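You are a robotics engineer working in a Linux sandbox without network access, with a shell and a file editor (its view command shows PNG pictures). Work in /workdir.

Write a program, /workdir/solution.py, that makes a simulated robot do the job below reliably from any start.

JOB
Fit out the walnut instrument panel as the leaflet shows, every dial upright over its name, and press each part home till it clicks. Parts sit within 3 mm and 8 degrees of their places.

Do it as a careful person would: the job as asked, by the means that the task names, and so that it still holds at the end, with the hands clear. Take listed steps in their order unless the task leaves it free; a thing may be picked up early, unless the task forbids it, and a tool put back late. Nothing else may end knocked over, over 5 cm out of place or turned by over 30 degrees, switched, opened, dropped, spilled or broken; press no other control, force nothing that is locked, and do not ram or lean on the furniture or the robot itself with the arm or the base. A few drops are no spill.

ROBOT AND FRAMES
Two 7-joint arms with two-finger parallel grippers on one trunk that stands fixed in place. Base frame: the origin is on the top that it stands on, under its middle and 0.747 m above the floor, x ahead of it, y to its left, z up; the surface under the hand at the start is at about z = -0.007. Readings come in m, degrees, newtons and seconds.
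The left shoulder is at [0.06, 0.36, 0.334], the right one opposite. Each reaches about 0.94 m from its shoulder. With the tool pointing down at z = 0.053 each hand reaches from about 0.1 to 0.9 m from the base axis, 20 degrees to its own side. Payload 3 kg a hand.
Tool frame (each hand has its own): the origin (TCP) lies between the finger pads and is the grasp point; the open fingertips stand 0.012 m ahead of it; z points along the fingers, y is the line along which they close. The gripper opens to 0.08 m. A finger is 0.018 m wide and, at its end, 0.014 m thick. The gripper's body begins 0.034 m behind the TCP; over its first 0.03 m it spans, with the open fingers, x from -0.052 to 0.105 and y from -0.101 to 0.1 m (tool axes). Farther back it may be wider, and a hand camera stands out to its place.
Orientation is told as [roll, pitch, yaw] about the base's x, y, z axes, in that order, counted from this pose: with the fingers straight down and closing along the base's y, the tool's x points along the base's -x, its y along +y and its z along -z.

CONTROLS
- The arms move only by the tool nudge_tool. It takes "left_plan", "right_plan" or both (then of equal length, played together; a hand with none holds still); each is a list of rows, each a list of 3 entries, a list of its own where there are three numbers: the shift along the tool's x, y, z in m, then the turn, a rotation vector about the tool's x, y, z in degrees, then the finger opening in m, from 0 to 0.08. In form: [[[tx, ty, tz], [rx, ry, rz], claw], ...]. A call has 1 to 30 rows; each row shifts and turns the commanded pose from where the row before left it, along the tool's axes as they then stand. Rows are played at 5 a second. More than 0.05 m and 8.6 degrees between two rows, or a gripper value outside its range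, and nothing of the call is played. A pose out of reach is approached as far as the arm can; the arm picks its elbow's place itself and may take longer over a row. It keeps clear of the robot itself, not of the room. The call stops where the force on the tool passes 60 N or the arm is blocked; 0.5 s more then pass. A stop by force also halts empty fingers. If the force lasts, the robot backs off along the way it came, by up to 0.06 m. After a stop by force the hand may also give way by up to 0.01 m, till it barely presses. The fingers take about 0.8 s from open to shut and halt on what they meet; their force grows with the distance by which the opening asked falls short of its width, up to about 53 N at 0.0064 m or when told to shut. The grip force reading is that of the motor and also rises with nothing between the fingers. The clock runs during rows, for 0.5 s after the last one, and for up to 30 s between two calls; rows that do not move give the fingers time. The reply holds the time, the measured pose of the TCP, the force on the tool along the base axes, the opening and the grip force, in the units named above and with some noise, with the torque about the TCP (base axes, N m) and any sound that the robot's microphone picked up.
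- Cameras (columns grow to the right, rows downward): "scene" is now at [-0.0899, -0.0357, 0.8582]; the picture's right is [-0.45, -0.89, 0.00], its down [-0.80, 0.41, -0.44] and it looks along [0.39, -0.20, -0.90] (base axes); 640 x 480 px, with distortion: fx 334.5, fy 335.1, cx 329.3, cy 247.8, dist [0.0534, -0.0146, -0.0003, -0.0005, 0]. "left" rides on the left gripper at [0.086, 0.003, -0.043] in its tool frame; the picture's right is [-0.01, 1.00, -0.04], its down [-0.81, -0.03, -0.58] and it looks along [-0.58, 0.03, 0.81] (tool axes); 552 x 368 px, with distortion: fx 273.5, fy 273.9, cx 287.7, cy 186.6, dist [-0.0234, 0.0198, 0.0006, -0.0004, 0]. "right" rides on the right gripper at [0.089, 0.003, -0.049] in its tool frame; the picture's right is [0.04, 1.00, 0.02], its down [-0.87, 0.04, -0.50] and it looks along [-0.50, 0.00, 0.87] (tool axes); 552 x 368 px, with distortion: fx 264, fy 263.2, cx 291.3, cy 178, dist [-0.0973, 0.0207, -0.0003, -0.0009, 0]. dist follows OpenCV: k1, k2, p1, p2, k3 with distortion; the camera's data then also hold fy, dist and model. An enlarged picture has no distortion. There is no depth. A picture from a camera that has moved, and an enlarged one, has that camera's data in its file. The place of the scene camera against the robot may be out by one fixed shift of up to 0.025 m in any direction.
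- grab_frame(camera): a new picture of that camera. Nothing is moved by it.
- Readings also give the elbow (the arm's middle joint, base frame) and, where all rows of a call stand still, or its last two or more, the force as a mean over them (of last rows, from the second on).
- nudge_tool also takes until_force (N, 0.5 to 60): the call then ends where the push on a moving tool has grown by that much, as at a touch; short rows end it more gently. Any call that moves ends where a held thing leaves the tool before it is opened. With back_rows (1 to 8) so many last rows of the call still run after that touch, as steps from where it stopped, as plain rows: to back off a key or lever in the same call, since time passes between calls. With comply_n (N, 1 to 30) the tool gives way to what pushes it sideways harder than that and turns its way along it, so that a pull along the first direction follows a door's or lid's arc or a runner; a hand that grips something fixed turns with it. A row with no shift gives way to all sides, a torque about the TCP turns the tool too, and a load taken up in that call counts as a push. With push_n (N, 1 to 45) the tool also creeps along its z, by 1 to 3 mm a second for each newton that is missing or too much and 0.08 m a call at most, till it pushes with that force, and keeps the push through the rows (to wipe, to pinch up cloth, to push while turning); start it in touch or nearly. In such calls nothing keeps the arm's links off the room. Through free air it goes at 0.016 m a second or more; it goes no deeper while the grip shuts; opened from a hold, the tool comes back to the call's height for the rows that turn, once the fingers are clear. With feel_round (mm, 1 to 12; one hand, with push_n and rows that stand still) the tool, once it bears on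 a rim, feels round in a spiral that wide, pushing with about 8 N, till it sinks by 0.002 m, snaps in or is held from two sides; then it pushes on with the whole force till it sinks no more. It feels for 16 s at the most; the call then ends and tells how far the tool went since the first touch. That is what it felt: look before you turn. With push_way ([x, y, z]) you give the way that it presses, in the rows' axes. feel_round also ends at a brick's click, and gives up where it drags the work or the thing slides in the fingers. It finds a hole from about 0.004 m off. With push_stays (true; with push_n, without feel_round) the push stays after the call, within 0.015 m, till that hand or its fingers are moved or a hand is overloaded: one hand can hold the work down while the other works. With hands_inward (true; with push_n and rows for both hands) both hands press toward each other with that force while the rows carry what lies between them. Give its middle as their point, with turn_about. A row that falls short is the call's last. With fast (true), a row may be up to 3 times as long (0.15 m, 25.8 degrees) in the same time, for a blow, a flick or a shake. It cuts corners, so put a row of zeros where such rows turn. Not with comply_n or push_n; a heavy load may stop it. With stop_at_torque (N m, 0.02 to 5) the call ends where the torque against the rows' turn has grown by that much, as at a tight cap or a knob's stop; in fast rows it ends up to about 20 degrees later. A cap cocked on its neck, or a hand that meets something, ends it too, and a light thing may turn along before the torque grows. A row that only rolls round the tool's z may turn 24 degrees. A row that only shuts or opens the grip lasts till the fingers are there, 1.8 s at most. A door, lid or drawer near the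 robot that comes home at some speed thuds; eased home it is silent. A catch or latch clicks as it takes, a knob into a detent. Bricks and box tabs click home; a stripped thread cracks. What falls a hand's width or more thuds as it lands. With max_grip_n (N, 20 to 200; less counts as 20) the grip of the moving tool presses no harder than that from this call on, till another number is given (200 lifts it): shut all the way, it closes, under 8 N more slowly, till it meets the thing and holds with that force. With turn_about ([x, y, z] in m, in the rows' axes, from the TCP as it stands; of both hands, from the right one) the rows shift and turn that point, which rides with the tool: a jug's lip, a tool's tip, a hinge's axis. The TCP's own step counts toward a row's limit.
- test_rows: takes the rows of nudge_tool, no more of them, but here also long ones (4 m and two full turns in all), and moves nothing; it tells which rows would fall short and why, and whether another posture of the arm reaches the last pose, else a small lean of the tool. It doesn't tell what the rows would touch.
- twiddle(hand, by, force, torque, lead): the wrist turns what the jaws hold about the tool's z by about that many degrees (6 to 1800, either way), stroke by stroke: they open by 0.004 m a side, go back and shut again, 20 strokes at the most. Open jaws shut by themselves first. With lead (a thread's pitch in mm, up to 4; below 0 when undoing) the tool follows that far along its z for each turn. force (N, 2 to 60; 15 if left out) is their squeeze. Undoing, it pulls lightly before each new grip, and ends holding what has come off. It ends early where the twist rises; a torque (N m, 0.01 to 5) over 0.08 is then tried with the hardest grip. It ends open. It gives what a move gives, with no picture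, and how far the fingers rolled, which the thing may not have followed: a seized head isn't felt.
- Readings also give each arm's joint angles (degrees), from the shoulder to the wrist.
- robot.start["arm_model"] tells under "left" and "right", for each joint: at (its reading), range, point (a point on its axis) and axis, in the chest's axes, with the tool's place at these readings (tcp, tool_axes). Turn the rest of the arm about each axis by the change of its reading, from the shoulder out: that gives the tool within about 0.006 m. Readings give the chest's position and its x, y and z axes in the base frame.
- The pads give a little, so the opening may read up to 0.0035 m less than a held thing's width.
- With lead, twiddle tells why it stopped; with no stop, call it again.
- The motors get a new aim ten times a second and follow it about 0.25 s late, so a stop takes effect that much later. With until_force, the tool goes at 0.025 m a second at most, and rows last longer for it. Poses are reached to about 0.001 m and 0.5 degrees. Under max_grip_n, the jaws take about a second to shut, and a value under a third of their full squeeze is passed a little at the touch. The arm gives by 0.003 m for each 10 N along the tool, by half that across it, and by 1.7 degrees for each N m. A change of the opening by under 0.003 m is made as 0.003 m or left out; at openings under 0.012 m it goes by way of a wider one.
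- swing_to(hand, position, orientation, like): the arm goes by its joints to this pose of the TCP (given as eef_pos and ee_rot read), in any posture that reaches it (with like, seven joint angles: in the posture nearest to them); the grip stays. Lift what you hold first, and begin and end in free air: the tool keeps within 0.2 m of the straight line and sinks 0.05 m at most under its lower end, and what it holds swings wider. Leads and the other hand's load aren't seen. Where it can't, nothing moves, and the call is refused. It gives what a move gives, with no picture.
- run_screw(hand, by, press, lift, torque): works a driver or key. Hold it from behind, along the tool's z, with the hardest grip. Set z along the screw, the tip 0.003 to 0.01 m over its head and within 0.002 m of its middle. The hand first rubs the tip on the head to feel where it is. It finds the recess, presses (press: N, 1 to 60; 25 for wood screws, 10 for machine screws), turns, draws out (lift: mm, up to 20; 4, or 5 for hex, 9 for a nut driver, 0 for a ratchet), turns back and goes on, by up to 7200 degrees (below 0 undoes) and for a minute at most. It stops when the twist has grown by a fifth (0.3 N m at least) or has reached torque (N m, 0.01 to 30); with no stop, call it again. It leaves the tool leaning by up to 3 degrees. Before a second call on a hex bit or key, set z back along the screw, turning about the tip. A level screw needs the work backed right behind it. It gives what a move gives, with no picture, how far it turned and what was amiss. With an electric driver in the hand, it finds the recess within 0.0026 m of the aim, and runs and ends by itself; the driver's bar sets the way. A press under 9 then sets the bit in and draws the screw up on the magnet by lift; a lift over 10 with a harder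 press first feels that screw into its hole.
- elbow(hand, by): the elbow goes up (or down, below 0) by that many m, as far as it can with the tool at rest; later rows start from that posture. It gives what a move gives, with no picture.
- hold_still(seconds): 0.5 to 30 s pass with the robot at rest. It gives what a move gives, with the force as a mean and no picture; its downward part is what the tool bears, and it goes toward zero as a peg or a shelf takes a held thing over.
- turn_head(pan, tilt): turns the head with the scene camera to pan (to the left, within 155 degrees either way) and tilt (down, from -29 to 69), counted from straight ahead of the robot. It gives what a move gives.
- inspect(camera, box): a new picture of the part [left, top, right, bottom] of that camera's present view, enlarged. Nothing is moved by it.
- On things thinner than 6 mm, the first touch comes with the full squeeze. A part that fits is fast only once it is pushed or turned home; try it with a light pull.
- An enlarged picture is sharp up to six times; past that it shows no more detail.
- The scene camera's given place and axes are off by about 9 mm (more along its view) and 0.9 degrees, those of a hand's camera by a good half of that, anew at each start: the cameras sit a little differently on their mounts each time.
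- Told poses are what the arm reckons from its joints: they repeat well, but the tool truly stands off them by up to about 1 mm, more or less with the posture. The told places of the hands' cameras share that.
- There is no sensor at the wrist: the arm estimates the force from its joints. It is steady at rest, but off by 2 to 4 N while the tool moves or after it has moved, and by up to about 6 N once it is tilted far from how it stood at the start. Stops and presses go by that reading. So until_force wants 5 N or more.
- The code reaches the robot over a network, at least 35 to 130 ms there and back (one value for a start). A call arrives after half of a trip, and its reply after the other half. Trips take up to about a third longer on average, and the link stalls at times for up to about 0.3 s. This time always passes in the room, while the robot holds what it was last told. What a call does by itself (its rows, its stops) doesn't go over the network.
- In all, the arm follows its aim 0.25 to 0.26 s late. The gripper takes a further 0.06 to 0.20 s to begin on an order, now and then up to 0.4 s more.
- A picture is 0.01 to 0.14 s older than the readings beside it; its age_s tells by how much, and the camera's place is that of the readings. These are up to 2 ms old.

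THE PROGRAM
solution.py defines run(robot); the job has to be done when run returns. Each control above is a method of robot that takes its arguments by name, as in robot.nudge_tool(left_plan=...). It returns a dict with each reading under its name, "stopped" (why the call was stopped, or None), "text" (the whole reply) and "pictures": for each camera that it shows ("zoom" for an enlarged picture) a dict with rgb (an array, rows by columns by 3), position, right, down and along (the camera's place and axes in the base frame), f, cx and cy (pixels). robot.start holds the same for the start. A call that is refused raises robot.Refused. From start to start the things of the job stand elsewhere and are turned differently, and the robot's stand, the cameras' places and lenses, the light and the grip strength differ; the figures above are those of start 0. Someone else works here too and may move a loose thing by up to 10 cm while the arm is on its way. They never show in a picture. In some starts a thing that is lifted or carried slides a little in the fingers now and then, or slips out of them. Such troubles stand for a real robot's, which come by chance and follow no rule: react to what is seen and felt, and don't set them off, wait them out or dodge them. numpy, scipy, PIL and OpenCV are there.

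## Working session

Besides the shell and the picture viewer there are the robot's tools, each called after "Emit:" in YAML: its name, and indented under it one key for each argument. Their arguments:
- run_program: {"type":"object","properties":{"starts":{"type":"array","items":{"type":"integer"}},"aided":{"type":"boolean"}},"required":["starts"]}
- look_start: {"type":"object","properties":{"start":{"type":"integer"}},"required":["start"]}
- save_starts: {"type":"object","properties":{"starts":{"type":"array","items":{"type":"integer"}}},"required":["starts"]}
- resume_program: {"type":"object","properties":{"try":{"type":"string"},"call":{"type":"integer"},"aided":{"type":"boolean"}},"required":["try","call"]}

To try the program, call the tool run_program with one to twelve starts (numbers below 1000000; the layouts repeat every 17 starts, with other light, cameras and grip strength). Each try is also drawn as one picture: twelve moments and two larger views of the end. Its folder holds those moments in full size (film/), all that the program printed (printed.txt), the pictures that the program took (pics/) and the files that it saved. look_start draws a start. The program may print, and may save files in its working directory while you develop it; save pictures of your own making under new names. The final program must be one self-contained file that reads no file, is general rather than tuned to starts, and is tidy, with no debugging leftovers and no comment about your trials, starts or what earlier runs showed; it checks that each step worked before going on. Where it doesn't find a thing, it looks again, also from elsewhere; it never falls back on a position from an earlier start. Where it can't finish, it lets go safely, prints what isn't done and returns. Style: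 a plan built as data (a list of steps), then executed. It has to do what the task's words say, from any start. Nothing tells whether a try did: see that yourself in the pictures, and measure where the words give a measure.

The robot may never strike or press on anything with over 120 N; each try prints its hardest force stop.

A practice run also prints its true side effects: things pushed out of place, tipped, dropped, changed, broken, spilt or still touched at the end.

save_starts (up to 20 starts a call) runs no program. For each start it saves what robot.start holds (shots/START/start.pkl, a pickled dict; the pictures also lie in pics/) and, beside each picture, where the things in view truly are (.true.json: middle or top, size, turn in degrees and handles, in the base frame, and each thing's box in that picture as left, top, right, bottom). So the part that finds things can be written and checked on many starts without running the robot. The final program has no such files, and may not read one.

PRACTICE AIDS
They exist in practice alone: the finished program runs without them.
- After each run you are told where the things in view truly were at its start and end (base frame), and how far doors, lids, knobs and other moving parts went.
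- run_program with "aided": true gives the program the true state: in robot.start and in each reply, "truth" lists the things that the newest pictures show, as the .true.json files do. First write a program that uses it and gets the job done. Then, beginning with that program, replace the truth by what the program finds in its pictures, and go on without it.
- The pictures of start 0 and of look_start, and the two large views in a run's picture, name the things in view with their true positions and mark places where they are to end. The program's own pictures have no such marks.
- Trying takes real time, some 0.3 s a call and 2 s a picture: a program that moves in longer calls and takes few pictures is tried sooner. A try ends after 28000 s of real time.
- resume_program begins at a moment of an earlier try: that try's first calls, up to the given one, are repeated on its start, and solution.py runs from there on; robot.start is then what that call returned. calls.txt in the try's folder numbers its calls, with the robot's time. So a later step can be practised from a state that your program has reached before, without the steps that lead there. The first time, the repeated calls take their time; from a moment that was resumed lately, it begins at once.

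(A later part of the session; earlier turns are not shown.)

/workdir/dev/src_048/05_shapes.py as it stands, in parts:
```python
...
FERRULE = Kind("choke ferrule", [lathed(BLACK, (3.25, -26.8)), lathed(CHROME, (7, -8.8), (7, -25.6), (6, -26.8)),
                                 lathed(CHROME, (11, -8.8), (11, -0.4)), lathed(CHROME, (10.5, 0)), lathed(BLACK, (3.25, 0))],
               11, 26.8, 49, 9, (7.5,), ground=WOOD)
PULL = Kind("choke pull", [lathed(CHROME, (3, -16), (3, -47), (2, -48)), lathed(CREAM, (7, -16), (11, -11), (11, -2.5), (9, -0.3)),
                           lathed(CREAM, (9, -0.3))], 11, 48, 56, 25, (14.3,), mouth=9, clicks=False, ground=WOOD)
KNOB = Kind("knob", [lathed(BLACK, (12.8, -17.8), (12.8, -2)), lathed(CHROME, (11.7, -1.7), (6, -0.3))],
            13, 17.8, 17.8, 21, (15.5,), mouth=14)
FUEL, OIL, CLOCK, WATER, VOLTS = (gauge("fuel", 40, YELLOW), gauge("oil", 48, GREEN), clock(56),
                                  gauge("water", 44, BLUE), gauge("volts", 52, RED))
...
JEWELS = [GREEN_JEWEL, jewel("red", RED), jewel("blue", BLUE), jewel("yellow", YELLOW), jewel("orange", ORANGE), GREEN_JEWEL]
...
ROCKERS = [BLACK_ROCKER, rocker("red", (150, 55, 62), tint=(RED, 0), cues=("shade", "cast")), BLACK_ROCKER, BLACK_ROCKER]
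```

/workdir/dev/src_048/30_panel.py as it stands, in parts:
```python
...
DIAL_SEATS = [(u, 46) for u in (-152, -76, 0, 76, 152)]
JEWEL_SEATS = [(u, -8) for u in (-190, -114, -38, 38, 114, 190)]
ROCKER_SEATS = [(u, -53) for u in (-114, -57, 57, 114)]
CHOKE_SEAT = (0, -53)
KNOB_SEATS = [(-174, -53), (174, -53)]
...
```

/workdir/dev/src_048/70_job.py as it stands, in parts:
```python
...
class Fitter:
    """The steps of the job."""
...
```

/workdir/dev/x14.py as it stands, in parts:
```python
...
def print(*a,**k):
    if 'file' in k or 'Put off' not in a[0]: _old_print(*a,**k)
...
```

```bash
cd /workdir && cat > dev/src/90_run.py <<'EOF'
# ---------------------------------------------------------------- the plan

LEAFLET = [([FUEL, OIL, CLOCK, WATER, VOLTS], DIAL_SEATS), (JEWELS, JEWEL_SEATS), (ROCKERS, ROCKER_SEATS),
           ([FERRULE], [CHOKE_SEAT]), ([PULL], [CHOKE_SEAT]), ([KNOB, KNOB], KNOB_SEATS)]
EFFORTS = (6, 9, np.inf, np.inf)


@dataclass
class Step:
    stage: int          # the steps of one stage may be taken in any order
    title: str
    action: callable
    arguments: tuple = ()
    done: bool = False
    hindrance: str = "an earlier step is unfinished"


def make_plan():
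    plan = [Step(0, "find the panel and the parts", Fitter.survey)]
    for stage, (kinds, seats) in enumerate(LEAFLET, 1):
        plan += [Step(stage, f"fit the {kind.name} in seat {number} of its row", Fitter.fit, (kind, seat))
                 for number, (kind, seat) in enumerate(zip(kinds, seats), 1)]
    return plan


def execute(plan, fitter, refused):
    """Takes the stages in order. An awkward or failed step is put off till the rest of its stage is done."""
    for stage in sorted({step.stage for step in plan}):
        steps = [step for step in plan if step.stage == stage]
        for effort, step in itertools.product(EFFORTS, steps):
            if not step.done:
                fitter.effort = effort
                try:
                    step.action(fitter, *step.arguments)
                    step.done = True
                except (Trouble, refused) as trouble:
                    step.hindrance = str(trouble)
        if not all(step.done for step in steps):
            return


def run(robot):
    fitter, plan, closing = Fitter(robot), make_plan(), [Step(0, "take the hands clear", Fitter.withdraw)]
    execute(plan, fitter, robot.Refused)
    execute(closing, fitter, robot.Refused)
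    for step in plan + closing:
        if not step.done:
            print(f"Not done: {step.title} ({step.hindrance}).")
EOF
dev/build.sh dev/log.py dev/x12.py; cat dev/src/33_search.py dev/src/35_stereo.py; df -h /workdir | tail -1; du -sh runs
```

```text
# ---------------------------------------------------------------- finding the parts

CELL = 1.25     # nominal millimetres in a cell of a map of the bench
CHANNELS = {"shade": slice(0, 1), "cast": slice(1, 4), "edge": slice(4, 6), "colour": slice(6, 9)}


def hue(colours):
    red, green, blue = np.moveaxis(np.array(colours, float), -1, 0)
    return np.degrees(np.arctan2(np.sqrt(3) * (green - blue), 2 * red - green - blue))


def traits(colours):
    """Per cell, whatever the light: the fine shading, the colour's cast and the direction of an edge."""
    light = cv2.GaussianBlur(np.log(colours + 25), (0, 0), 0.6)
    grey = light.mean(-1)
    down, across = np.gradient(light, axis=(0, 1))
    a, b, mixed = (down * down).sum(-1), (across * across).sum(-1), (down * across).sum(-1)
    edge = np.dstack([a - b, 2 * mixed]) / (a + b + 0.06 ** 2)[..., None]
    return np.dstack([grey - cv2.GaussianBlur(grey, (0, 0), 2.5), light - grey[..., None], edge, colours]).astype(np.float32)


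def painted(kind, axes, ground):
    """A part as seen from straight above its middle, with four pixels to a cell."""
    def cells(points):
        return ((points + kind.length / 2 * UP) @ axes.T)[:, 1::-1] / CELL

    half = (np.abs(cells(kind.points)).max(0) if 0 <= axes[2, 2] < 1 else np.full(2, np.hypot(*cells(kind.points).T).max())).astype(int) + 3
    image = np.full((*(8 * half[::-1] + 4), 3), ground, np.uint8)
    for piece in far_to_near(kind.pieces, 1000 * axes[2, 2]):
        pixels = (cells(piece.points) + half) * 4 + 1.5
        fill(image, pixels[polygon(piece, pixels)], piece.colour)
    return image


def dial_turned(kind, pose, scale, view):
    """The pose of a dial turned so that its printing agrees with the view, and how well it agrees."""
    def detail(colours):
        light = ndimage.gaussian_filter1d(np.log(colours + 25.0), 1.5, axis=1, mode="wrap")
        return unit((light - ndimage.gaussian_filter1d(light, 60, axis=1, mode="wrap")).reshape(-1)).reshape(light.shape)

    rings = np.array([arc(radius, DIAL_FACE, 0, 359.5, 720) for radius in np.arange(7, 22.6, 0.5)])
    image = painted(kind, np.eye(3), MAT)
    printed = detail(look_up(cv2.GaussianBlur(image, (0, 0), 0.8), rings[..., 1::-1] * 4 / CELL + (len(image) - 1) / 2))
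    seen = detail(view.colours(moved(rings * scale * MM, pose)))
    agreement = np.fft.irfft((np.fft.rfft(seen, axis=1) * np.fft.rfft(printed, axis=1).conj()).sum((0, 2)))
    return spun(pose, agreement.argmax() / 2), float(agreement.max())


def portrait(kind, axes, ground):
    small = cv2.resize(painted(kind, axes, ground), None, fx=0.25, fy=0.25, interpolation=cv2.INTER_AREA).astype(np.float32)
    return traits(cv2.GaussianBlur(small, (0, 0), 0.5))


def bench_map(views, grid):
    """The traits on a level grid, mostly from the views that look straight down on each cell."""
    total, weights = 0.0, 1e-12
    for view in views:
        weight = ndimage.binary_erosion(view.shows(grid), iterations=2) * unit(view.position - grid)[..., 2] ** 30
        total, weights = total + traits(view.colours(grid, 0.6)) * weight[..., None], weights + weight[..., None]
    return (total / weights).astype(np.float32)


def likeness(bench, pattern, cues):
    """How well a portrait matches the map round each cell, up to about 1."""
    def match(channels, method):
        return cv2.matchTemplate(bench[..., channels].copy(), pattern[..., channels].copy(), method)

    scores = [match(CHANNELS[cue], cv2.TM_CCOEFF_NORMED) for cue in cues]
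    scores.append(np.tanh(1.2 * match(CHANNELS["edge"], cv2.TM_CCORR) / np.sum(pattern[..., CHANNELS["edge"]] ** 2)))
    return np.pad(np.prod(np.maximum(scores, 0), 0) ** (1 / len(scores)), [(size // 2,) for size in pattern.shape[:2]])


def peaks(scores, count):
    cells = np.argwhere((scores == ndimage.maximum_filter(scores, 15)) & (scores > 0.2))
    return sorted(map(tuple, cells), key=lambda cell: -scores[cell])[:count]


def sightings(kind, bench, grid):
    """The places where a part of this kind may stand, as (score, middle of its top, axes on the grid)."""
    standing = kind.rests[0]
    scores = np.array([likeness(bench, portrait(kind, axes, kind.ground), kind.cues) for axes in standing])
    best, turn = scores.max(0), scores.argmax(0)
    for peak in peaks(best, 14):
        score, axes = best[peak], standing[turn[peak]]
        if kind.tint:
            row, column = np.round(peak + axes[:2, 1] * kind.tint[1] / CELL).astype(int)
            colour = bench[row - 2:row + 3, column - 2:column + 3, CHANNELS["colour"]].mean((0, 1))
            score *= np.exp(-(wrap(hue(colour) - hue(kind.tint[0])) / 60) ** 2)
        yield float(score), grid[peak], axes


@dataclass(eq=False)
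class Part:
    kind: Kind
    pose: tuple     # the middle of its top, and its axes

    @property
    def upright(self):
        return self.pose[1][2, 2] > 0.99

    @property
    def middle(self):
        return moved(-self.kind.length / 2 * MM * UP, self.pose)

    @property
    def showing(self):
        return self.kind.head if self.upright else self.kind.pieces

    def body(self, scale):
        return moved(self.kind.points * scale * MM, self.pose)


def located(part, scale, views, reach):
    """The true pose of a part that stands within `reach` millimetres of its supposed place, and how sure that is."""
    kind = part.kind
    pose, share = measure(part.showing, part.pose, scale, views, (*reach, 0, 0, 4 * reach[0] * (kind.symmetry == 180)))
    if kind.symmetry == 360 and part.upright:
        pose, agreement = dial_turned(kind, pose, scale, views[0])
        share = min(share, agreement)
    return pose, share


def examined(part, scale, views):
    """A stray part with its place and its tilt measured in views from several sides, and how sure that is."""
    kind, pose = part.kind, part.pose
    for reach in ((4, 4, 4, 10, 10, 10), (1.9, 1.9, 1.9, 6, 6, 6)):
        pose, share = measure(kind.pieces, pose, scale, views, reach)
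    axis = pose[1][:, 2]
    if abs(axis[2]) > 0.99:
        part = Part(kind, (pose[0], turn_z(bearing(pose[1][:, 1]) - 90) @ tipped(180 * (axis[2] < 0))))
        pose, share = located(part, scale, [best_view(views, pose[0]), *views], (1, 1, 1))
    elif kind.symmetry != 180:
        pose = pose[0], turn_z(bearing(axis)) @ tipped(np.degrees(np.arccos(axis[2])))
    return Part(kind, pose), share


def best_view(views, point):
    """The view that looks most steeply down on a point."""
    ring = point + arc(0.03, 0, count=8)
    return max(views, key=lambda view: view.shows(ring).mean() + unit(view.position - point)[2])


def find_parts(kinds, views, panel, u_range, v_range, known):
    """Parts that stand in a region and are not yet known, one for each entry of `kinds` as far as they are seen."""
    plane = level_grid(u_range, v_range, 0, CELL)
    seen = []
    for height in {kind.stands for kind in kinds}:
        grid = panel.at(plane[..., 0], plane[..., 1], height - 2 - PANEL_HEIGHT)
        bench = bench_map(views, grid)
        for kind in {kind for kind in kinds if kind.stands == height}:
            seen += [(score, Part(kind, (top + 2 * panel.scale * MM * UP, turn_z(panel.yaw) @ axes)))
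                     for score, top, axes in sightings(kind, bench, grid) if not panel.covers(top, 10)
                     and all(apart(top, part.pose[0]) > part.kind.radius * MM for part in known)]
    sites, scores, choices = [], np.zeros((len(kinds), len(seen))), {}
    for score, part in sorted(seen, key=lambda sighting: -sighting[0]):
        site = next((index for index, first in enumerate(sites)
                     if apart(first.pose[0], part.pose[0]) < max(first.kind.radius, part.kind.radius, 15) * MM), len(sites))
        sites += [part] * (site == len(sites))
        for row, kind in enumerate(kinds):
            if kind is part.kind and score > max(scores[row, site], 0.4):
                scores[row, site], choices[row, site] = score, part
    parts = [choices[pair] for pair in zip(*linear_sum_assignment(-scores)) if pair in choices]
    for part in parts:
        part.pose, _ = located(part, panel.scale, [best_view(views, part.pose[0])], (2.5, 2.5, 0))
    return parts


def find_blocks(parts, views, panel):
    """The wooden blocks in which these parts stand, by their outlines."""
    blocks = {}
    for kind, holes in BLOCK_HOLES.items():
        tops = [np.r_[part.pose[0][:2], panel.table + kind.stands * panel.scale * MM]
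                for part in parts if part.kind in BLOCK_HOLDS[kind]
                and abs(panel.local(part.pose[0])[2] + PANEL_HEIGHT - part.kind.stands) < 4]
        if tops:
            view, outline = best_view(views, np.mean(tops, 0)), rectangle(*np.ptp(kind.points, axis=0)[:2])
            poses = [(top - axes @ hole * panel.scale * MM, axes)
                     for axes in map(turn_z, np.arange(0, 360, 1.5)) for top in tops for hole in holes]
            edges = Edges(view, 1.5)
            support = edges.support(*edges.drawn(np.array([placed(outline, *pose, panel.scale) for pose in poses])))
            if support.max() > 0.4:
                blocks[kind] = Part(kind, poses[support.argmax()])
    return blocks


def sameness(part, scale, views, earlier):
    """How much the place of a part looks as it did in earlier views, from 0 to 1."""
    body = part.body(scale)
    low, high = body.min(0) - 0.004, body.max(0) + 0.004
    grid = level_grid((low[0], high[0]), (low[1], high[1]), body[:, 2].min(), CELL * MM)
    now, then = (cv2.GaussianBlur(np.log(best_view(some, part.middle).colours(grid) + 25), (0, 0), 1.5) for some in (views, earlier))
    return max(float(unit((now - now.mean((0, 1))).ravel()) @ unit((then - then.mean((0, 1))).ravel())), 0)


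def strays(kind, views, panel, spot, span, supports):
    """How a part that got away may be resting within `span` nominal millimetres of a spot, as (score, part).

    The supports are the colours and the bodies of the things that it may lie on, from the lowest to the highest.
    """
    u, v, _ = panel.local(spot)
    plane = level_grid((u - span, u + span), (v - span, v + span), 0, CELL)
    topmost, found = np.full(plane.shape[:2], 255, np.uint8), []
    for index, (_, body) in enumerate(supports):
        fill(topmost, ((panel.local(body) - plane[0, 0]) / CELL)[:, 1::-1], index)
    for (index, (ground, body)), attitudes in itertools.product(enumerate(supports), kind.rests):
        if (topmost == index).any():
            floor = panel.at(plane[..., 0], plane[..., 1], panel.local(body[0])[2])
            height = np.ptp(kind.points @ attitudes[0][2]) * (0.6 + 0.35 * abs(attitudes[0][2, 2]))
            bench = bench_map(views, floor + height * panel.scale * MM * UP)
            cues = kind.cues if attitudes[0][2, 2] == 1 else ("cast",)
            for group in np.array_split(attitudes, 1 if abs(attitudes[0][2, 2]) > 0.99 else 6):
                scores = np.array([likeness(bench, portrait(kind, axes, ground), cues) for axes in group])
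                best, turn = scores.max(0) * (topmost == index), scores.argmax(0)
                found += [(float(best[peak]), Part(kind, kind.resting(floor[peak], turn_z(panel.yaw) @ group[turn[peak]], panel.scale)))
                          for peak in peaks(best, 8)]
    return sorted(found, key=lambda stray: -stray[0])


def recognised(guess, views, panel, supports):
    """How a supposed part truly rests, by close views from several sides; None if it is not there."""
    def refined(score, part):
        part, share = examined(part, panel.scale, views)
        return 0.75 * plain_share(kind.pieces, part.pose, panel.scale, views) + 0.25 * share, score, part

    def merit(result):
        return result[0] + 0.15 * result[1]

    kind, spot, results = guess.kind, guess.middle, []
    guesses = [(0.55, guess)] + [stray for stray in strays(kind, views, panel, spot, 80, supports) if apart(stray[1].middle, spot) < 0.025]
    for count in (10, 3, 2, 1):
        latest = sorted((refined(*guess) for guess in guesses[:count]), key=merit, reverse=True)
        results, guesses = results + latest, [result[1:] for result in latest]
    share, _, part = max(results, key=merit)
    return part if share > 0.5 else None


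# ---------------------------------------------------------------- what stands on the bench

def contrast(view):
    """The picture's fine detail, whatever the exposure."""
    light = np.log(view.smooth(0.8) + 25)
    return light - cv2.GaussianBlur(light, (0, 0), 2.5)


def pixel_grid(view):
    return np.stack(np.meshgrid(*map(np.arange, view.size)), -1).astype(float)


def edge_points(view, others, table):
    """Points in the room for the edges of a view: each at the height where the other views agree."""
    rays = view.rays(pixel_grid(view))
    detail = contrast(view)
    energy = np.sqrt(cv2.blur((detail ** 2).mean(-1), (3, 3)))
    usable = ndimage.binary_erosion(view.past_fingers(rays), iterations=6) & (rays[..., 2] < -0.5)
    usable &= energy > max(0.012, 2.5 * np.median(energy))
    rows, columns = (3 * index for index in np.nonzero(usable[::3, ::3]))
    down, across = (step.ravel() for step in np.mgrid[-4:5:2, -4:5:2])
    window = rows[:, None] + down, columns[:, None] + across
    patch = unit(detail[window].reshape(len(rows), -1))
    fan = rays[rows[:, None] + [0, 1, 0], columns[:, None] + [0, 0, 1]]
    fan = fan / -fan[..., 2:]
    above = view.position[2] - table
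    drops = 1 / np.linspace(1 / (above + 0.02), 1 / (above - 0.33), 90)
    scores = np.full((len(others), len(drops), len(rows)), np.nan, np.float32)
    for score, other in zip(scores, others):
        image = contrast(other)
        shown = ndimage.binary_erosion(other.past_fingers(other.rays(pixel_grid(other))), iterations=5).astype(np.float32)
        for index, drop in enumerate(drops):
            pixels = other.project(view.position + fan * drop).astype(np.float32)
            inside = look_up(shown, pixels[:, 0]) > 0.5
            middle, below, beside = np.moveaxis(pixels[inside, :, None], 1, 0)
            seen = look_up(image, middle + down[:, None] * (below - middle) + across[:, None] * (beside - middle))
            score[index, inside] = np.einsum("ij,ij->i", unit(seen.reshape(len(seen), 75)), patch[inside])
    ranked = -np.sort(-np.nan_to_num(scores, nan=0.45), axis=0)
    merit = ranked[:3].mean(0)
    best = merit.argmax(0)
    rival = np.where(np.abs(np.arange(len(drops))[:, None] - best) > 4, merit, -1).max(0)
    sure = (merit.max(0) > 0.7) & (1 - merit.max(0) < 0.7 * (1 - rival))
    return (view.position + fan[:, 0] * drops[best, None])[sure]


def standing_points(views, table):
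    """Points on whatever rises above the table, each found from at least two views."""
    clouds = []
    for view in views:
        others = sorted(views, key=lambda other: np.linalg.norm(other.position - view.position))
        others = [other for other in others if np.linalg.norm(other.position - view.position) > 0.03][:4]
        points = edge_points(view, others, table)
        clouds.append(points[points[:, 2] > table + 0.012])
    points = np.vstack(clouds)
    counts = [cKDTree(cloud).query_ball_point(points, 0.012, return_length=True) for cloud in clouds]
    return points[(np.array(counts) >= 3).sum(0) >= 2]


/dev/vda        252G  9.4G   72G  12% /
7.8G	runs
```

Emit:
run_program:
  starts: [64,65,66,67,68,69,70,71,72,73]
  aided: true

```text
start 64: the program ran to its end; ended at 1009 s after 540 calls; force stops 0; side effects: none; picture: runs/050_start64/film.png
truly, at the start (base frame, m): cream choke pull middle [0.357, 0.117, 0.023], turned 3.0 degrees; fuel gauge middle [0.362, 0.265, 0.011], turned -62.0 degrees; oil gauge middle [0.479, 0.266, 0.015], turned -110.0 degrees; dash clock middle [0.276, 0.151, 0.019], turned -94.0 degrees; water gauge middle [0.197, 0.221, 0.013], turned -90.0 degrees; volt gauge middle [0.534, 0.099, 0.017], turned -74.0 degrees; green warning jewel middle [0.306, -0.527, 0.016], turned 179.0 degrees; red warning jewel middle [0.305, -0.629, 0.016], turned -72.0 degrees; blue warning jewel middle [0.343, -0.612, 0.016], turned 121.0 degrees; yellow warning jewel middle [0.286, -0.586, 0.016], turned -91.0 degrees; orange warning jewel middle [0.324, -0.569, 0.016], turned 145.0 degrees; green warning jewel middle [0.268, -0.543, 0.016], turned 52.0 degrees; black dash rocker middle [0.389, -0.467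, 0.007], turned -71.0 degrees; red dash rocker middle [0.424, -0.574, 0.007], turned -124.0 degrees; black dash rocker middle [0.396, -0.521, 0.007], turned -88.0 degrees; black dash rocker middle [0.542, -0.454, 0.007], turned -111.0 degrees
truly, at the end (base frame, m): cream choke pull middle [0.255, -0.179, 0.064], turned 5.0 degrees; fuel gauge middle [0.351, -0.019, 0.052], turned -88.0 degrees; oil gauge middle [0.354, -0.097, 0.048], turned -87.0 degrees; dash clock middle [0.357, -0.176, 0.044], turned -88.0 degrees; water gauge middle [0.36, -0.255, 0.05], turned -87.0 degrees; volt gauge middle [0.362, -0.333, 0.046], turned -88.0 degrees; green warning jewel middle [0.294, 0.019, 0.06], turned 180.0 degrees; red warning jewel middle [0.297, -0.06, 0.06], turned -72.0 degrees; blue warning jewel middle [0.3, -0.139, 0.06], turned 151.0 degrees; yellow warning jewel middle [0.302, -0.217, 0.06], turned -60.0 degrees; orange warning jewel middle [0.305, -0.296, 0.06], turned 130.0 degrees; green warning jewel middle [0.308, -0.374, 0.06], turned 67.0 degrees; black dash rocker middle [0.257, -0.238, 0.059], turned 92.0 degrees; red dash rocker middle [0.252, -0.121, 0.059], turned -87.0 degrees; black dash rocker middle [0.25, -0.062, 0.059], turned -89.0 degrees; black dash rocker middle [0.259, -0.297, 0.059], turned -88.0 degrees

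start 65: the program ran to its end; ended at 920 s after 519 calls; force stops 0; side effects: none; picture: runs/050_start65/film.png
truly, at the start (base frame, m): cream choke pull middle [0.308, 0.144, 0.03], turned 78.0 degrees; fuel gauge middle [0.551, 0.103, 0.018], turned -25.0 degrees; oil gauge middle [0.159, 0.139, 0.022], turned -89.0 degrees; dash clock middle [0.407, 0.116, 0.026], turned -82.0 degrees; water gauge middle [0.501, 0.237, 0.02], turned -116.0 degrees; volt gauge middle [0.355, 0.228, 0.024], turned -66.0 degrees; green warning jewel middle [0.237, -0.47, 0.023], turned -21.0 degrees; red warning jewel middle [0.263, -0.524, 0.023], turned 19.0 degrees; blue warning jewel middle [0.212, -0.556, 0.023], turned 9.0 degrees; yellow warning jewel middle [0.25, -0.567, 0.023], turned 162.0 degrees; orange warning jewel middle [0.225, -0.513, 0.023], turned 159.0 degrees; green warning jewel middle [0.275, -0.481, 0.023], turned 0.0 degrees; black dash rocker middle [0.435, -0.537, 0.014], turned 85.0 degrees; red dash rocker middle [0.44, -0.474, 0.014], turned 114.0 degrees; black dash rocker middle [0.389, -0.447, 0.014], turned -41.0 degrees; black dash rocker middle [0.643, -0.428, 0.014], turned -58.0 degrees
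truly, at the end (base frame, m): cream choke pull middle [0.296, -0.183, 0.069], turned 80.0 degrees; fuel gauge middle [0.376, -0.021, 0.058], turned -83.0 degrees; oil gauge middle [0.385, -0.096, 0.054], turned -83.0 degrees; dash clock middle [0.394, -0.171, 0.05], turned -82.0 degrees; water gauge middle [0.403, -0.247, 0.056], turned -83.0 degrees; volt gauge middle [0.412, -0.322, 0.052], turned -84.0 degrees; green warning jewel middle [0.363, -0.366, 0.065], turned 53.0 degrees; red warning jewel middle [0.327, -0.065, 0.065], turned 34.0 degrees; blue warning jewel middle [0.336, -0.14, 0.065], turned 42.0 degrees; yellow warning jewel middle [0.345, -0.215, 0.065], turned -168.0 degrees; orange warning jewel middle [0.354, -0.291, 0.065], turned -111.0 degrees; green warning jewel middle [0.318, 0.011, 0.065], turned 44.0 degrees; black dash rocker middle [0.282, -0.07, 0.064], turned 97.0 degrees; red dash rocker middle [0.289, -0.126, 0.064], turned 97.0 degrees; black dash rocker middle [0.303, -0.239, 0.064], turned -83.0 degrees; black dash rocker middle [0.309, -0.296, 0.064], turned -84.0 degrees

start 66: the program ran to its end; ended at 979 s after 528 calls; force stops 0; side effects: none; picture: runs/050_start66/film.png
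truly, at the start (base frame, m): cream choke pull middle [0.44, 0.15, 0.029], turned -47.0 degrees; fuel gauge middle [0.337, 0.255, 0.016], turned -31.0 degrees; oil gauge middle [0.474, 0.288, 0.021], turned -98.0 degrees; volt gauge middle [0.358, 0.147, 0.023], turned -61.0 degrees; green warning jewel middle [0.257, -0.553, 0.022], turned 146.0 degrees; red warning jewel middle [0.241, -0.508, 0.022], turned -69.0 degrees; blue warning jewel middle [0.314, -0.584, 0.022], turned -21.0 degrees; yellow warning jewel middle [0.297, -0.539, 0.022], turned 53.0 degrees; orange warning jewel middle [0.281, -0.493, 0.022], turned 27.0 degrees; green warning jewel middle [0.273, -0.599, 0.022], turned 93.0 degrees; black dash rocker middle [0.41, -0.579, 0.013], turned 117.0 degrees; red dash rocker middle [0.478, -0.476, 0.013], turned 70.0 degrees; black dash rocker middle [0.377, -0.53, 0.013], turned -79.0 degrees; black dash rocker middle [0.426, -0.459, 0.013], turned -93.0 degrees; chrome choke ferrule middle [0.481, 0.163, 0.033], turned 25.0 degrees; fluted dash knob middle [0.587, -0.477, 0.005], turned -48.0 degrees
truly, at the end (base frame, m): cream choke pull middle [0.25, -0.177, 0.072], turned -47.0 degrees; fuel gauge middle [0.35, -0.009, 0.06], turned -87.0 degrees; oil gauge middle [0.353, -0.091, 0.055], turned -88.0 degrees; dash clock middle [0.357, -0.173, 0.051], turned -89.0 degrees; water gauge middle [0.36, -0.255, 0.058], turned -90.0 degrees; volt gauge middle [0.363, -0.337, 0.053], turned -87.0 degrees; green warning jewel middle [0.307, -0.38, 0.067], turned 161.0 degrees; red warning jewel middle [0.294, -0.053, 0.067], turned -23.0 degrees; blue warning jewel middle [0.297, -0.134, 0.067], turned 24.0 degrees; yellow warning jewel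 middle [0.3, -0.216, 0.067], turned 53.0 degrees; orange warning jewel middle [0.303, -0.298, 0.067], turned 103.0 degrees; green warning jewel middle [0.29, 0.029, 0.067], turned 109.0 degrees; black dash rocker middle [0.253, -0.239, 0.067], turned 92.0 degrees; red dash rocker middle [0.248, -0.116, 0.067], turned 92.0 degrees; black dash rocker middle [0.255, -0.3, 0.067], turned -88.0 degrees; black dash rocker middle [0.245, -0.055, 0.067], turned -88.0 degrees

start 67: the program ran to its end; ended at 982 s after 515 calls; force stops 0; side effects: none; picture: runs/050_start67/film.png
truly, at the start (base frame, m): cream choke pull middle [0.514, 0.173, 0.032], turned -15.0 degrees; fuel gauge middle [0.476, 0.014, 0.02], turned -83.0 degrees; water gauge middle [0.378, 0.194, 0.022], turned -91.0 degrees; volt gauge middle [0.387, 0.068, 0.026], turned -75.0 degrees; green warning jewel middle [0.243, -0.526, 0.025], turned 6.0 degrees; red warning jewel middle [0.228, -0.618, 0.025], turned 110.0 degrees; blue warning jewel middle [0.236, -0.572, 0.025], turned -130.0 degrees; yellow warning jewel middle [0.187, -0.611, 0.025], turned 125.0 degrees; orange warning jewel middle [0.195, -0.565, 0.025], turned 55.0 degrees; green warning jewel middle [0.177, -0.515, 0.025], turned -167.0 degrees; black dash rocker middle [0.34, -0.485, 0.016], turned -78.0 degrees; red dash rocker middle [0.452, -0.42, 0.016], turned -79.0 degrees; black dash rocker middle [0.299, -0.652, 0.016], turned -91.0 degrees; black dash rocker middle [0.388, -0.575, 0.016], turned -110.0 degrees; chrome choke ferrule middle [0.508, 0.214, 0.036], turned 177.0 degrees; fluted dash knob middle [0.424, -0.488, 0.008], turned -118.0 degrees
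truly, at the end (base frame, m): cream choke pull middle [0.24, -0.215, 0.072], turned -15.0 degrees; fuel gauge middle [0.348, -0.062, 0.061], turned -93.0 degrees; oil gauge middle [0.345, -0.14, 0.057], turned -91.0 degrees; dash clock middle [0.342, -0.219, 0.053], turned -92.0 degrees; water gauge middle [0.34, -0.297, 0.059], turned -94.0 degrees; volt gauge middle [0.337, -0.375, 0.055], turned -91.0 degrees; green warning jewel middle [0.294, -0.021, 0.068], turned 52.0 degrees; red warning jewel middle [0.291, -0.099, 0.068], turned 146.0 degrees; blue warning jewel middle [0.288, -0.178, 0.068], turned -108.0 degrees; yellow warning jewel middle [0.285, -0.256, 0.068], turned -144.0 degrees; orange warning jewel middle [0.283, -0.334, 0.068], turned 100.0 degrees; green warning jewel middle [0.28, -0.413, 0.068], turned -137.0 degrees; black dash rocker middle [0.236, -0.333, 0.068], turned -92.0 degrees; red dash rocker middle [0.242, -0.157, 0.068], turned -92.0 degrees; black dash rocker middle [0.238, -0.274, 0.068], turned -92.0 degrees; black dash rocker middle [0.245, -0.098, 0.068], turned -92.0 degrees

start 68: the program ran to its end; ended at 1020 s after 542 calls; force stops 0; side effects: none; picture: runs/050_start68/film.png
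truly, at the start (base frame, m): cream choke pull middle [0.475, 0.138, 0.028], turned 159.0 degrees; fuel gauge middle [0.318, 0.177, 0.015], turned -110.0 degrees; oil gauge middle [0.593, 0.035, 0.019], turned -87.0 degrees; dash clock middle [0.297, 0.074, 0.024], turned -97.0 degrees; water gauge middle [0.204, 0.147, 0.017], turned -79.0 degrees; volt gauge middle [0.401, 0.073, 0.021], turned -81.0 degrees; green warning jewel middle [0.216, -0.576, 0.02], turned 33.0 degrees; red warning jewel middle [0.162, -0.656, 0.02], turned 128.0 degrees; blue warning jewel middle [0.126, -0.632, 0.02], turned 149.0 degrees; yellow warning jewel middle [0.181, -0.552, 0.02], turned 151.0 degrees; orange warning jewel middle [0.153, -0.592, 0.02], turned 110.0 degrees; green warning jewel middle [0.189, -0.616, 0.02], turned 2.0 degrees; black dash rocker middle [0.308, -0.573, 0.011], turned -66.0 degrees; red dash rocker middle [0.324, -0.623, 0.011], turned 102.0 degrees; black dash rocker middle [0.324, -0.675, 0.011], turned 67.0 degrees; black dash rocker middle [0.532, -0.488, 0.011], turned -149.0 degrees
truly, at the end (base frame, m): cream choke pull middle [0.252, -0.216, 0.07], turned 160.0 degrees; fuel gauge middle [0.362, -0.054, 0.058], turned -91.0 degrees; oil gauge middle [0.361, -0.136, 0.054], turned -90.0 degrees; dash clock middle [0.359, -0.218, 0.05], turned -92.0 degrees; water gauge middle [0.358, -0.3, 0.056], turned -93.0 degrees; volt gauge middle [0.357, -0.382, 0.052], turned -90.0 degrees; green warning jewel middle [0.298, -0.422, 0.066], turned 64.0 degrees; red warning jewel middle [0.303, -0.094, 0.066], turned 173.0 degrees; blue warning jewel middle [0.302, -0.176, 0.066], turned -106.0 degrees; yellow warning jewel middle [0.3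, -0.258, 0.066], turned -134.0 degrees; orange warning jewel middle [0.299, -0.34, 0.066], turned 156.0 degrees; green warning jewel middle [0.304, -0.012, 0.066], turned 46.0 degrees; black dash rocker middle [0.254, -0.093, 0.065], turned 90.0 degrees; red dash rocker middle [0.253, -0.155, 0.065], turned -91.0 degrees; black dash rocker middle [0.251, -0.278, 0.065], turned 89.0 degrees; black dash rocker middle [0.25, -0.34, 0.065], turned -91.0 degrees

start 69: the program ran to its end; ended at 881 s after 499 calls; force stops 0; side effects: none; picture: runs/050_start69/film.png
truly, at the start (base frame, m): cream choke pull middle [0.162, 0.102, 0.024], turned 37.0 degrees; fuel gauge middle [0.331, 0.179, 0.013], turned -112.0 degrees; oil gauge middle [0.444, 0.11, 0.016], turned -106.0 degrees; dash clock middle [0.198, 0.222, 0.02], turned -90.0 degrees; water gauge middle [0.487, 0.214, 0.014], turned -79.0 degrees; volt gauge middle [0.318, 0.106, 0.018], turned -54.0 degrees; green warning jewel middle [0.267, -0.608, 0.017], turned 61.0 degrees; red warning jewel middle [0.239, -0.558, 0.017], turned 127.0 degrees; blue warning jewel middle [0.285, -0.525, 0.017], turned 131.0 degrees; yellow warning jewel middle [0.248, -0.516, 0.017], turned 172.0 degrees; orange warning jewel middle [0.276, -0.566, 0.017], turned -110.0 degrees; green warning jewel middle [0.23, -0.6, 0.017], turned -130.0 degrees; black dash rocker middle [0.392, -0.49, 0.009], turned -51.0 degrees; red dash rocker middle [0.415, -0.603, 0.009], turned -72.0 degrees; black dash rocker middle [0.466, -0.553, 0.009], turned -59.0 degrees; black dash rocker middle [0.463, -0.34, 0.009], turned -99.0 degrees
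truly, at the end (base frame, m): cream choke pull middle [0.268, -0.191, 0.061], turned 22.0 degrees; fuel gauge middle [0.353, -0.04, 0.051], turned -85.0 degrees; oil gauge middle [0.358, -0.112, 0.047], turned -84.0 degrees; dash clock middle [0.362, -0.185, 0.043], turned -86.0 degrees; water gauge middle [0.367, -0.257, 0.049], turned -85.0 degrees; volt gauge middle [0.372, -0.33, 0.045], turned -89.0 degrees; green warning jewel middle [0.3, -0.007, 0.057], turned 30.0 degrees; red warning jewel middle [0.304, -0.08, 0.057], turned 172.0 degrees; blue warning jewel middle [0.309, -0.152, 0.057], turned 146.0 degrees; yellow warning jewel middle [0.313, -0.224, 0.057], turned -173.0 degrees; orange warning jewel middle [0.318, -0.297, 0.057], turned -110.0 degrees; green warning jewel middle [0.323, -0.369, 0.057], turned -116.0 degrees; black dash rocker middle [0.272, -0.245, 0.057], turned -86.0 degrees; red dash rocker middle [0.265, -0.137, 0.057], turned -86.0 degrees; black dash rocker middle [0.261, -0.082, 0.057], turned -86.0 degrees; black dash rocker middle [0.275, -0.299, 0.057], turned -86.0 degrees

start 70: the program ran to its end; ended at 874 s after 496 calls; force stops 1, the hardest at 74 N; side effects: none; picture: runs/050_start70/film.png
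truly, at the start (base frame, m): cream choke pull middle [0.537, 0.379, 0.027], turned 19.0 degrees; fuel gauge middle [0.318, 0.434, 0.016], turned -60.0 degrees; oil gauge middle [0.204, 0.362, 0.02], turned -64.0 degrees; dash clock middle [0.216, 0.291, 0.023], turned -72.0 degrees; water gauge middle [0.463, 0.322, 0.018], turned -100.0 degrees; volt gauge middle [0.34, 0.331, 0.021], turned -87.0 degrees; green warning jewel middle [0.325, -0.322, 0.021], turned -152.0 degrees; red warning jewel middle [0.362, -0.327, 0.021], turned 54.0 degrees; blue warning jewel middle [0.367, -0.285, 0.021], turned 19.0 degrees; yellow warning jewel middle [0.33, -0.281, 0.021], turned -29.0 degrees; orange warning jewel middle [0.358, -0.368, 0.021], turned -35.0 degrees; green warning jewel middle [0.321, -0.364, 0.021], turned -143.0 degrees; black dash rocker middle [0.431, -0.242, 0.013], turned -91.0 degrees; red dash rocker middle [0.431, -0.293, 0.013], turned -107.0 degrees; black dash rocker middle [0.422, -0.362, 0.013], turned -61.0 degrees; black dash rocker middle [0.522, -0.253, 0.013], turned -118.0 degrees
truly, at the end (base frame, m): cream choke pull middle [0.255, 0.013, 0.064], turned 19.0 degrees; fuel gauge middle [0.341, 0.158, 0.053], turned -88.0 degrees; oil gauge middle [0.344, 0.087, 0.05], turned -87.0 degrees; dash clock middle [0.347, 0.017, 0.046], turned -88.0 degrees; water gauge middle [0.35, -0.054, 0.051], turned -87.0 degrees; volt gauge middle [0.354, -0.125, 0.048], turned -87.0 degrees; green warning jewel middle [0.305, -0.163, 0.06], turned -152.0 degrees; red warning jewel middle [0.292, 0.12, 0.06], turned 23.0 degrees; blue warning jewel middle [0.295, 0.05, 0.06], turned 48.0 degrees; yellow warning jewel middle [0.299, -0.021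, 0.06], turned -29.0 degrees; orange warning jewel middle [0.302, -0.092, 0.06], turned -19.0 degrees; green warning jewel middle [0.289, 0.191, 0.06], turned -157.0 degrees; black dash rocker middle [0.257, -0.041, 0.059], turned -87.0 degrees; red dash rocker middle [0.253, 0.065, 0.059], turned -87.0 degrees; black dash rocker middle [0.25, 0.118, 0.059], turned -87.0 degrees; black dash rocker middle [0.26, -0.094, 0.059], turned -87.0 degrees

start 71: the program ran to its end; ended at 1284 s after 656 calls; force stops 0; side effects: none; picture: runs/050_start71/film.png
truly, at the start (base frame, m): cream choke pull middle [0.263, 0.054, 0.027], turned -130.0 degrees; fuel gauge middle [0.496, 0.195, 0.016], turned -101.0 degrees; oil gauge middle [0.164, 0.075, 0.02], turned -117.0 degrees; dash clock middle [0.41, 0.148, 0.023], turned -99.0 degrees; water gauge middle [0.518, 0.04, 0.018], turned -85.0 degrees; volt gauge middle [0.341, 0.086, 0.022], turned -66.0 degrees; green warning jewel middle [0.231, -0.581, 0.021], turned 87.0 degrees; red warning jewel middle [0.261, -0.613, 0.021], turned -55.0 degrees; blue warning jewel middle [0.232, -0.639, 0.021], turned -34.0 degrees; yellow warning jewel middle [0.262, -0.671, 0.021], turned -131.0 degrees; orange warning jewel middle [0.291, -0.645, 0.021], turned -159.0 degrees; green warning jewel middle [0.202, -0.607, 0.021], turned -130.0 degrees; black dash rocker middle [0.541, -0.487, 0.012], turned -113.0 degrees; red dash rocker middle [0.361, -0.567, 0.012], turned 97.0 degrees; black dash rocker middle [0.36, -0.611, 0.012], turned -83.0 degrees; black dash rocker middle [0.417, -0.636, 0.012], turned 77.0 degrees
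truly, at the end (base frame, m): cream choke pull middle [0.241, -0.241, 0.066], turned -131.0 degrees; fuel gauge middle [0.33, -0.088, 0.055], turned -87.0 degrees; oil gauge middle [0.334, -0.162, 0.051], turned -87.0 degrees; dash clock middle [0.338, -0.236, 0.047], turned -87.0 degrees; water gauge middle [0.341, -0.31, 0.053], turned -89.0 degrees; volt gauge middle [0.345, -0.384, 0.049], turned -87.0 degrees; green warning jewel middle [0.276, -0.054, 0.062], turned 179.0 degrees; red warning jewel middle [0.279, -0.128, 0.062], turned -56.0 degrees; blue warning jewel middle [0.283, -0.202, 0.062], turned 12.0 degrees; yellow warning jewel middle [0.287, -0.276, 0.062], turned -147.0 degrees; orange warning jewel middle [0.291, -0.35, 0.062], turned 171.0 degrees; green warning jewel middle [0.294, -0.424, 0.062], turned -130.0 degrees; black dash rocker middle [0.247, -0.352, 0.061], turned -87.0 degrees; red dash rocker middle [0.238, -0.185, 0.061], turned 93.0 degrees; black dash rocker middle [0.236, -0.13, 0.061], turned -87.0 degrees; black dash rocker middle [0.244, -0.297, 0.061], turned -87.0 degrees

start 72: the program ran to its end; ended at 988 s after 533 calls; force stops 0; side effects: none; picture: runs/050_start72/film.png
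truly, at the start (base frame, m): cream choke pull middle [0.442, 0.53, 0.034], turned -100.0 degrees; oil gauge middle [0.365, 0.443, 0.025], turned -130.0 degrees; dash clock middle [0.28, 0.432, 0.03], turned -91.0 degrees; water gauge middle [0.273, 0.571, 0.023], turned -89.0 degrees; volt gauge middle [0.534, 0.385, 0.027], turned -86.0 degrees; green warning jewel middle [0.237, -0.243, 0.026], turned 77.0 degrees; red warning jewel middle [0.236, -0.194, 0.026], turned 7.0 degrees; blue warning jewel middle [0.194, -0.244, 0.026], turned -149.0 degrees; yellow warning jewel middle [0.239, -0.292, 0.026], turned -17.0 degrees; orange warning jewel middle [0.193, -0.195, 0.026], turned -143.0 degrees; green warning jewel middle [0.195, -0.293, 0.026], turned -115.0 degrees; black dash rocker middle [0.336, -0.245, 0.017], turned 64.0 degrees; red dash rocker middle [0.339, -0.176, 0.017], turned 71.0 degrees; black dash rocker middle [0.314, -0.323, 0.017], turned -136.0 degrees; black dash rocker middle [0.432, -0.164, 0.017], turned -96.0 degrees; chrome choke ferrule middle [0.454, 0.571, 0.038], turned -2.0 degrees
truly, at the end (base frame, m): cream choke pull middle [0.229, 0.141, 0.076], turned -99.0 degrees; fuel gauge middle [0.344, 0.3, 0.064], turned -93.0 degrees; oil gauge middle [0.34, 0.218, 0.06], turned -92.0 degrees; dash clock middle [0.337, 0.136, 0.056], turned -91.0 degrees; water gauge middle [0.333, 0.054, 0.062], turned -92.0 degrees; volt gauge middle [0.329, -0.029, 0.058], turned -92.0 degrees; green warning jewel middle [0.288, 0.344, 0.072], turned 77.0 degrees; red warning jewel middle [0.284, 0.262, 0.072], turned -53.0 degrees; blue warning jewel middle [0.28, 0.179, 0.072], turned 122.0 degrees; yellow warning jewel middle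 [0.276, 0.097, 0.072], turned -32.0 degrees; orange warning jewel middle [0.273, 0.015, 0.072], turned 175.0 degrees; green warning jewel middle [0.269, -0.067, 0.072], turned -175.0 degrees; black dash rocker middle [0.227, 0.079, 0.071], turned 87.0 degrees; red dash rocker middle [0.232, 0.202, 0.071], turned 87.0 degrees; black dash rocker middle [0.224, 0.017, 0.071], turned -93.0 degrees; black dash rocker middle [0.235, 0.264, 0.071], turned -93.0 degrees

start 73: the program ran to its end; ended at 927 s after 500 calls; force stops 0; side effects: none; picture: runs/050_start73/film.png
truly, at the start (base frame, m): cream choke pull middle [0.209, 0.26, 0.031], turned 133.0 degrees; fuel gauge middle [0.394, 0.279, 0.019], turned -78.0 degrees; oil gauge middle [0.231, 0.192, 0.023], turned -143.0 degrees; dash clock middle [0.465, 0.199, 0.027], turned -97.0 degrees; volt gauge middle [0.335, 0.147, 0.025], turned -58.0 degrees; green warning jewel middle [0.263, -0.474, 0.024], turned -151.0 degrees; red warning jewel middle [0.324, -0.538, 0.024], turned -44.0 degrees; blue warning jewel middle [0.265, -0.533, 0.024], turned 112.0 degrees; yellow warning jewel middle [0.234, -0.501, 0.024], turned -56.0 degrees; orange warning jewel middle [0.293, -0.506, 0.024], turned -5.0 degrees; green warning jewel middle [0.295, -0.565, 0.024], turned -144.0 degrees; black dash rocker middle [0.404, -0.568, 0.016], turned -79.0 degrees; red dash rocker middle [0.369, -0.429, 0.016], turned -115.0 degrees; black dash rocker middle [0.438, -0.514, 0.016], turned -107.0 degrees; black dash rocker middle [0.559, -0.429, 0.016], turned -86.0 degrees; chrome choke ferrule middle [0.234, 0.291, 0.034], turned -81.0 degrees
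truly, at the end (base frame, m): cream choke pull middle [0.245, -0.144, 0.069], turned 130.0 degrees; fuel gauge middle [0.326, 0.014, 0.058], turned -84.0 degrees; oil gauge middle [0.333, -0.06, 0.054], turned -84.0 degrees; dash clock middle [0.341, -0.134, 0.05], turned -85.0 degrees; water gauge middle [0.349, -0.208, 0.056], turned -84.0 degrees; volt gauge middle [0.357, -0.282, 0.052], turned -83.0 degrees; green warning jewel middle [0.308, -0.324, 0.065], turned -120.0 degrees; red warning jewel middle [0.277, -0.028, 0.065], turned -10.0 degrees; blue warning jewel middle [0.285, -0.102, 0.065], turned 111.0 degrees; yellow warning jewel middle [0.293, -0.176, 0.065], turned -56.0 degrees; orange warning jewel middle [0.3, -0.25, 0.065], turned 47.0 degrees; green warning jewel middle [0.269, 0.046, 0.065], turned -143.0 degrees; black dash rocker middle [0.233, -0.033, 0.065], turned -84.0 degrees; red dash rocker middle [0.239, -0.089, 0.065], turned -84.0 degrees; black dash rocker middle [0.251, -0.2, 0.065], turned -84.0 degrees; black dash rocker middle [0.257, -0.255, 0.065], turned -84.0 degrees
```

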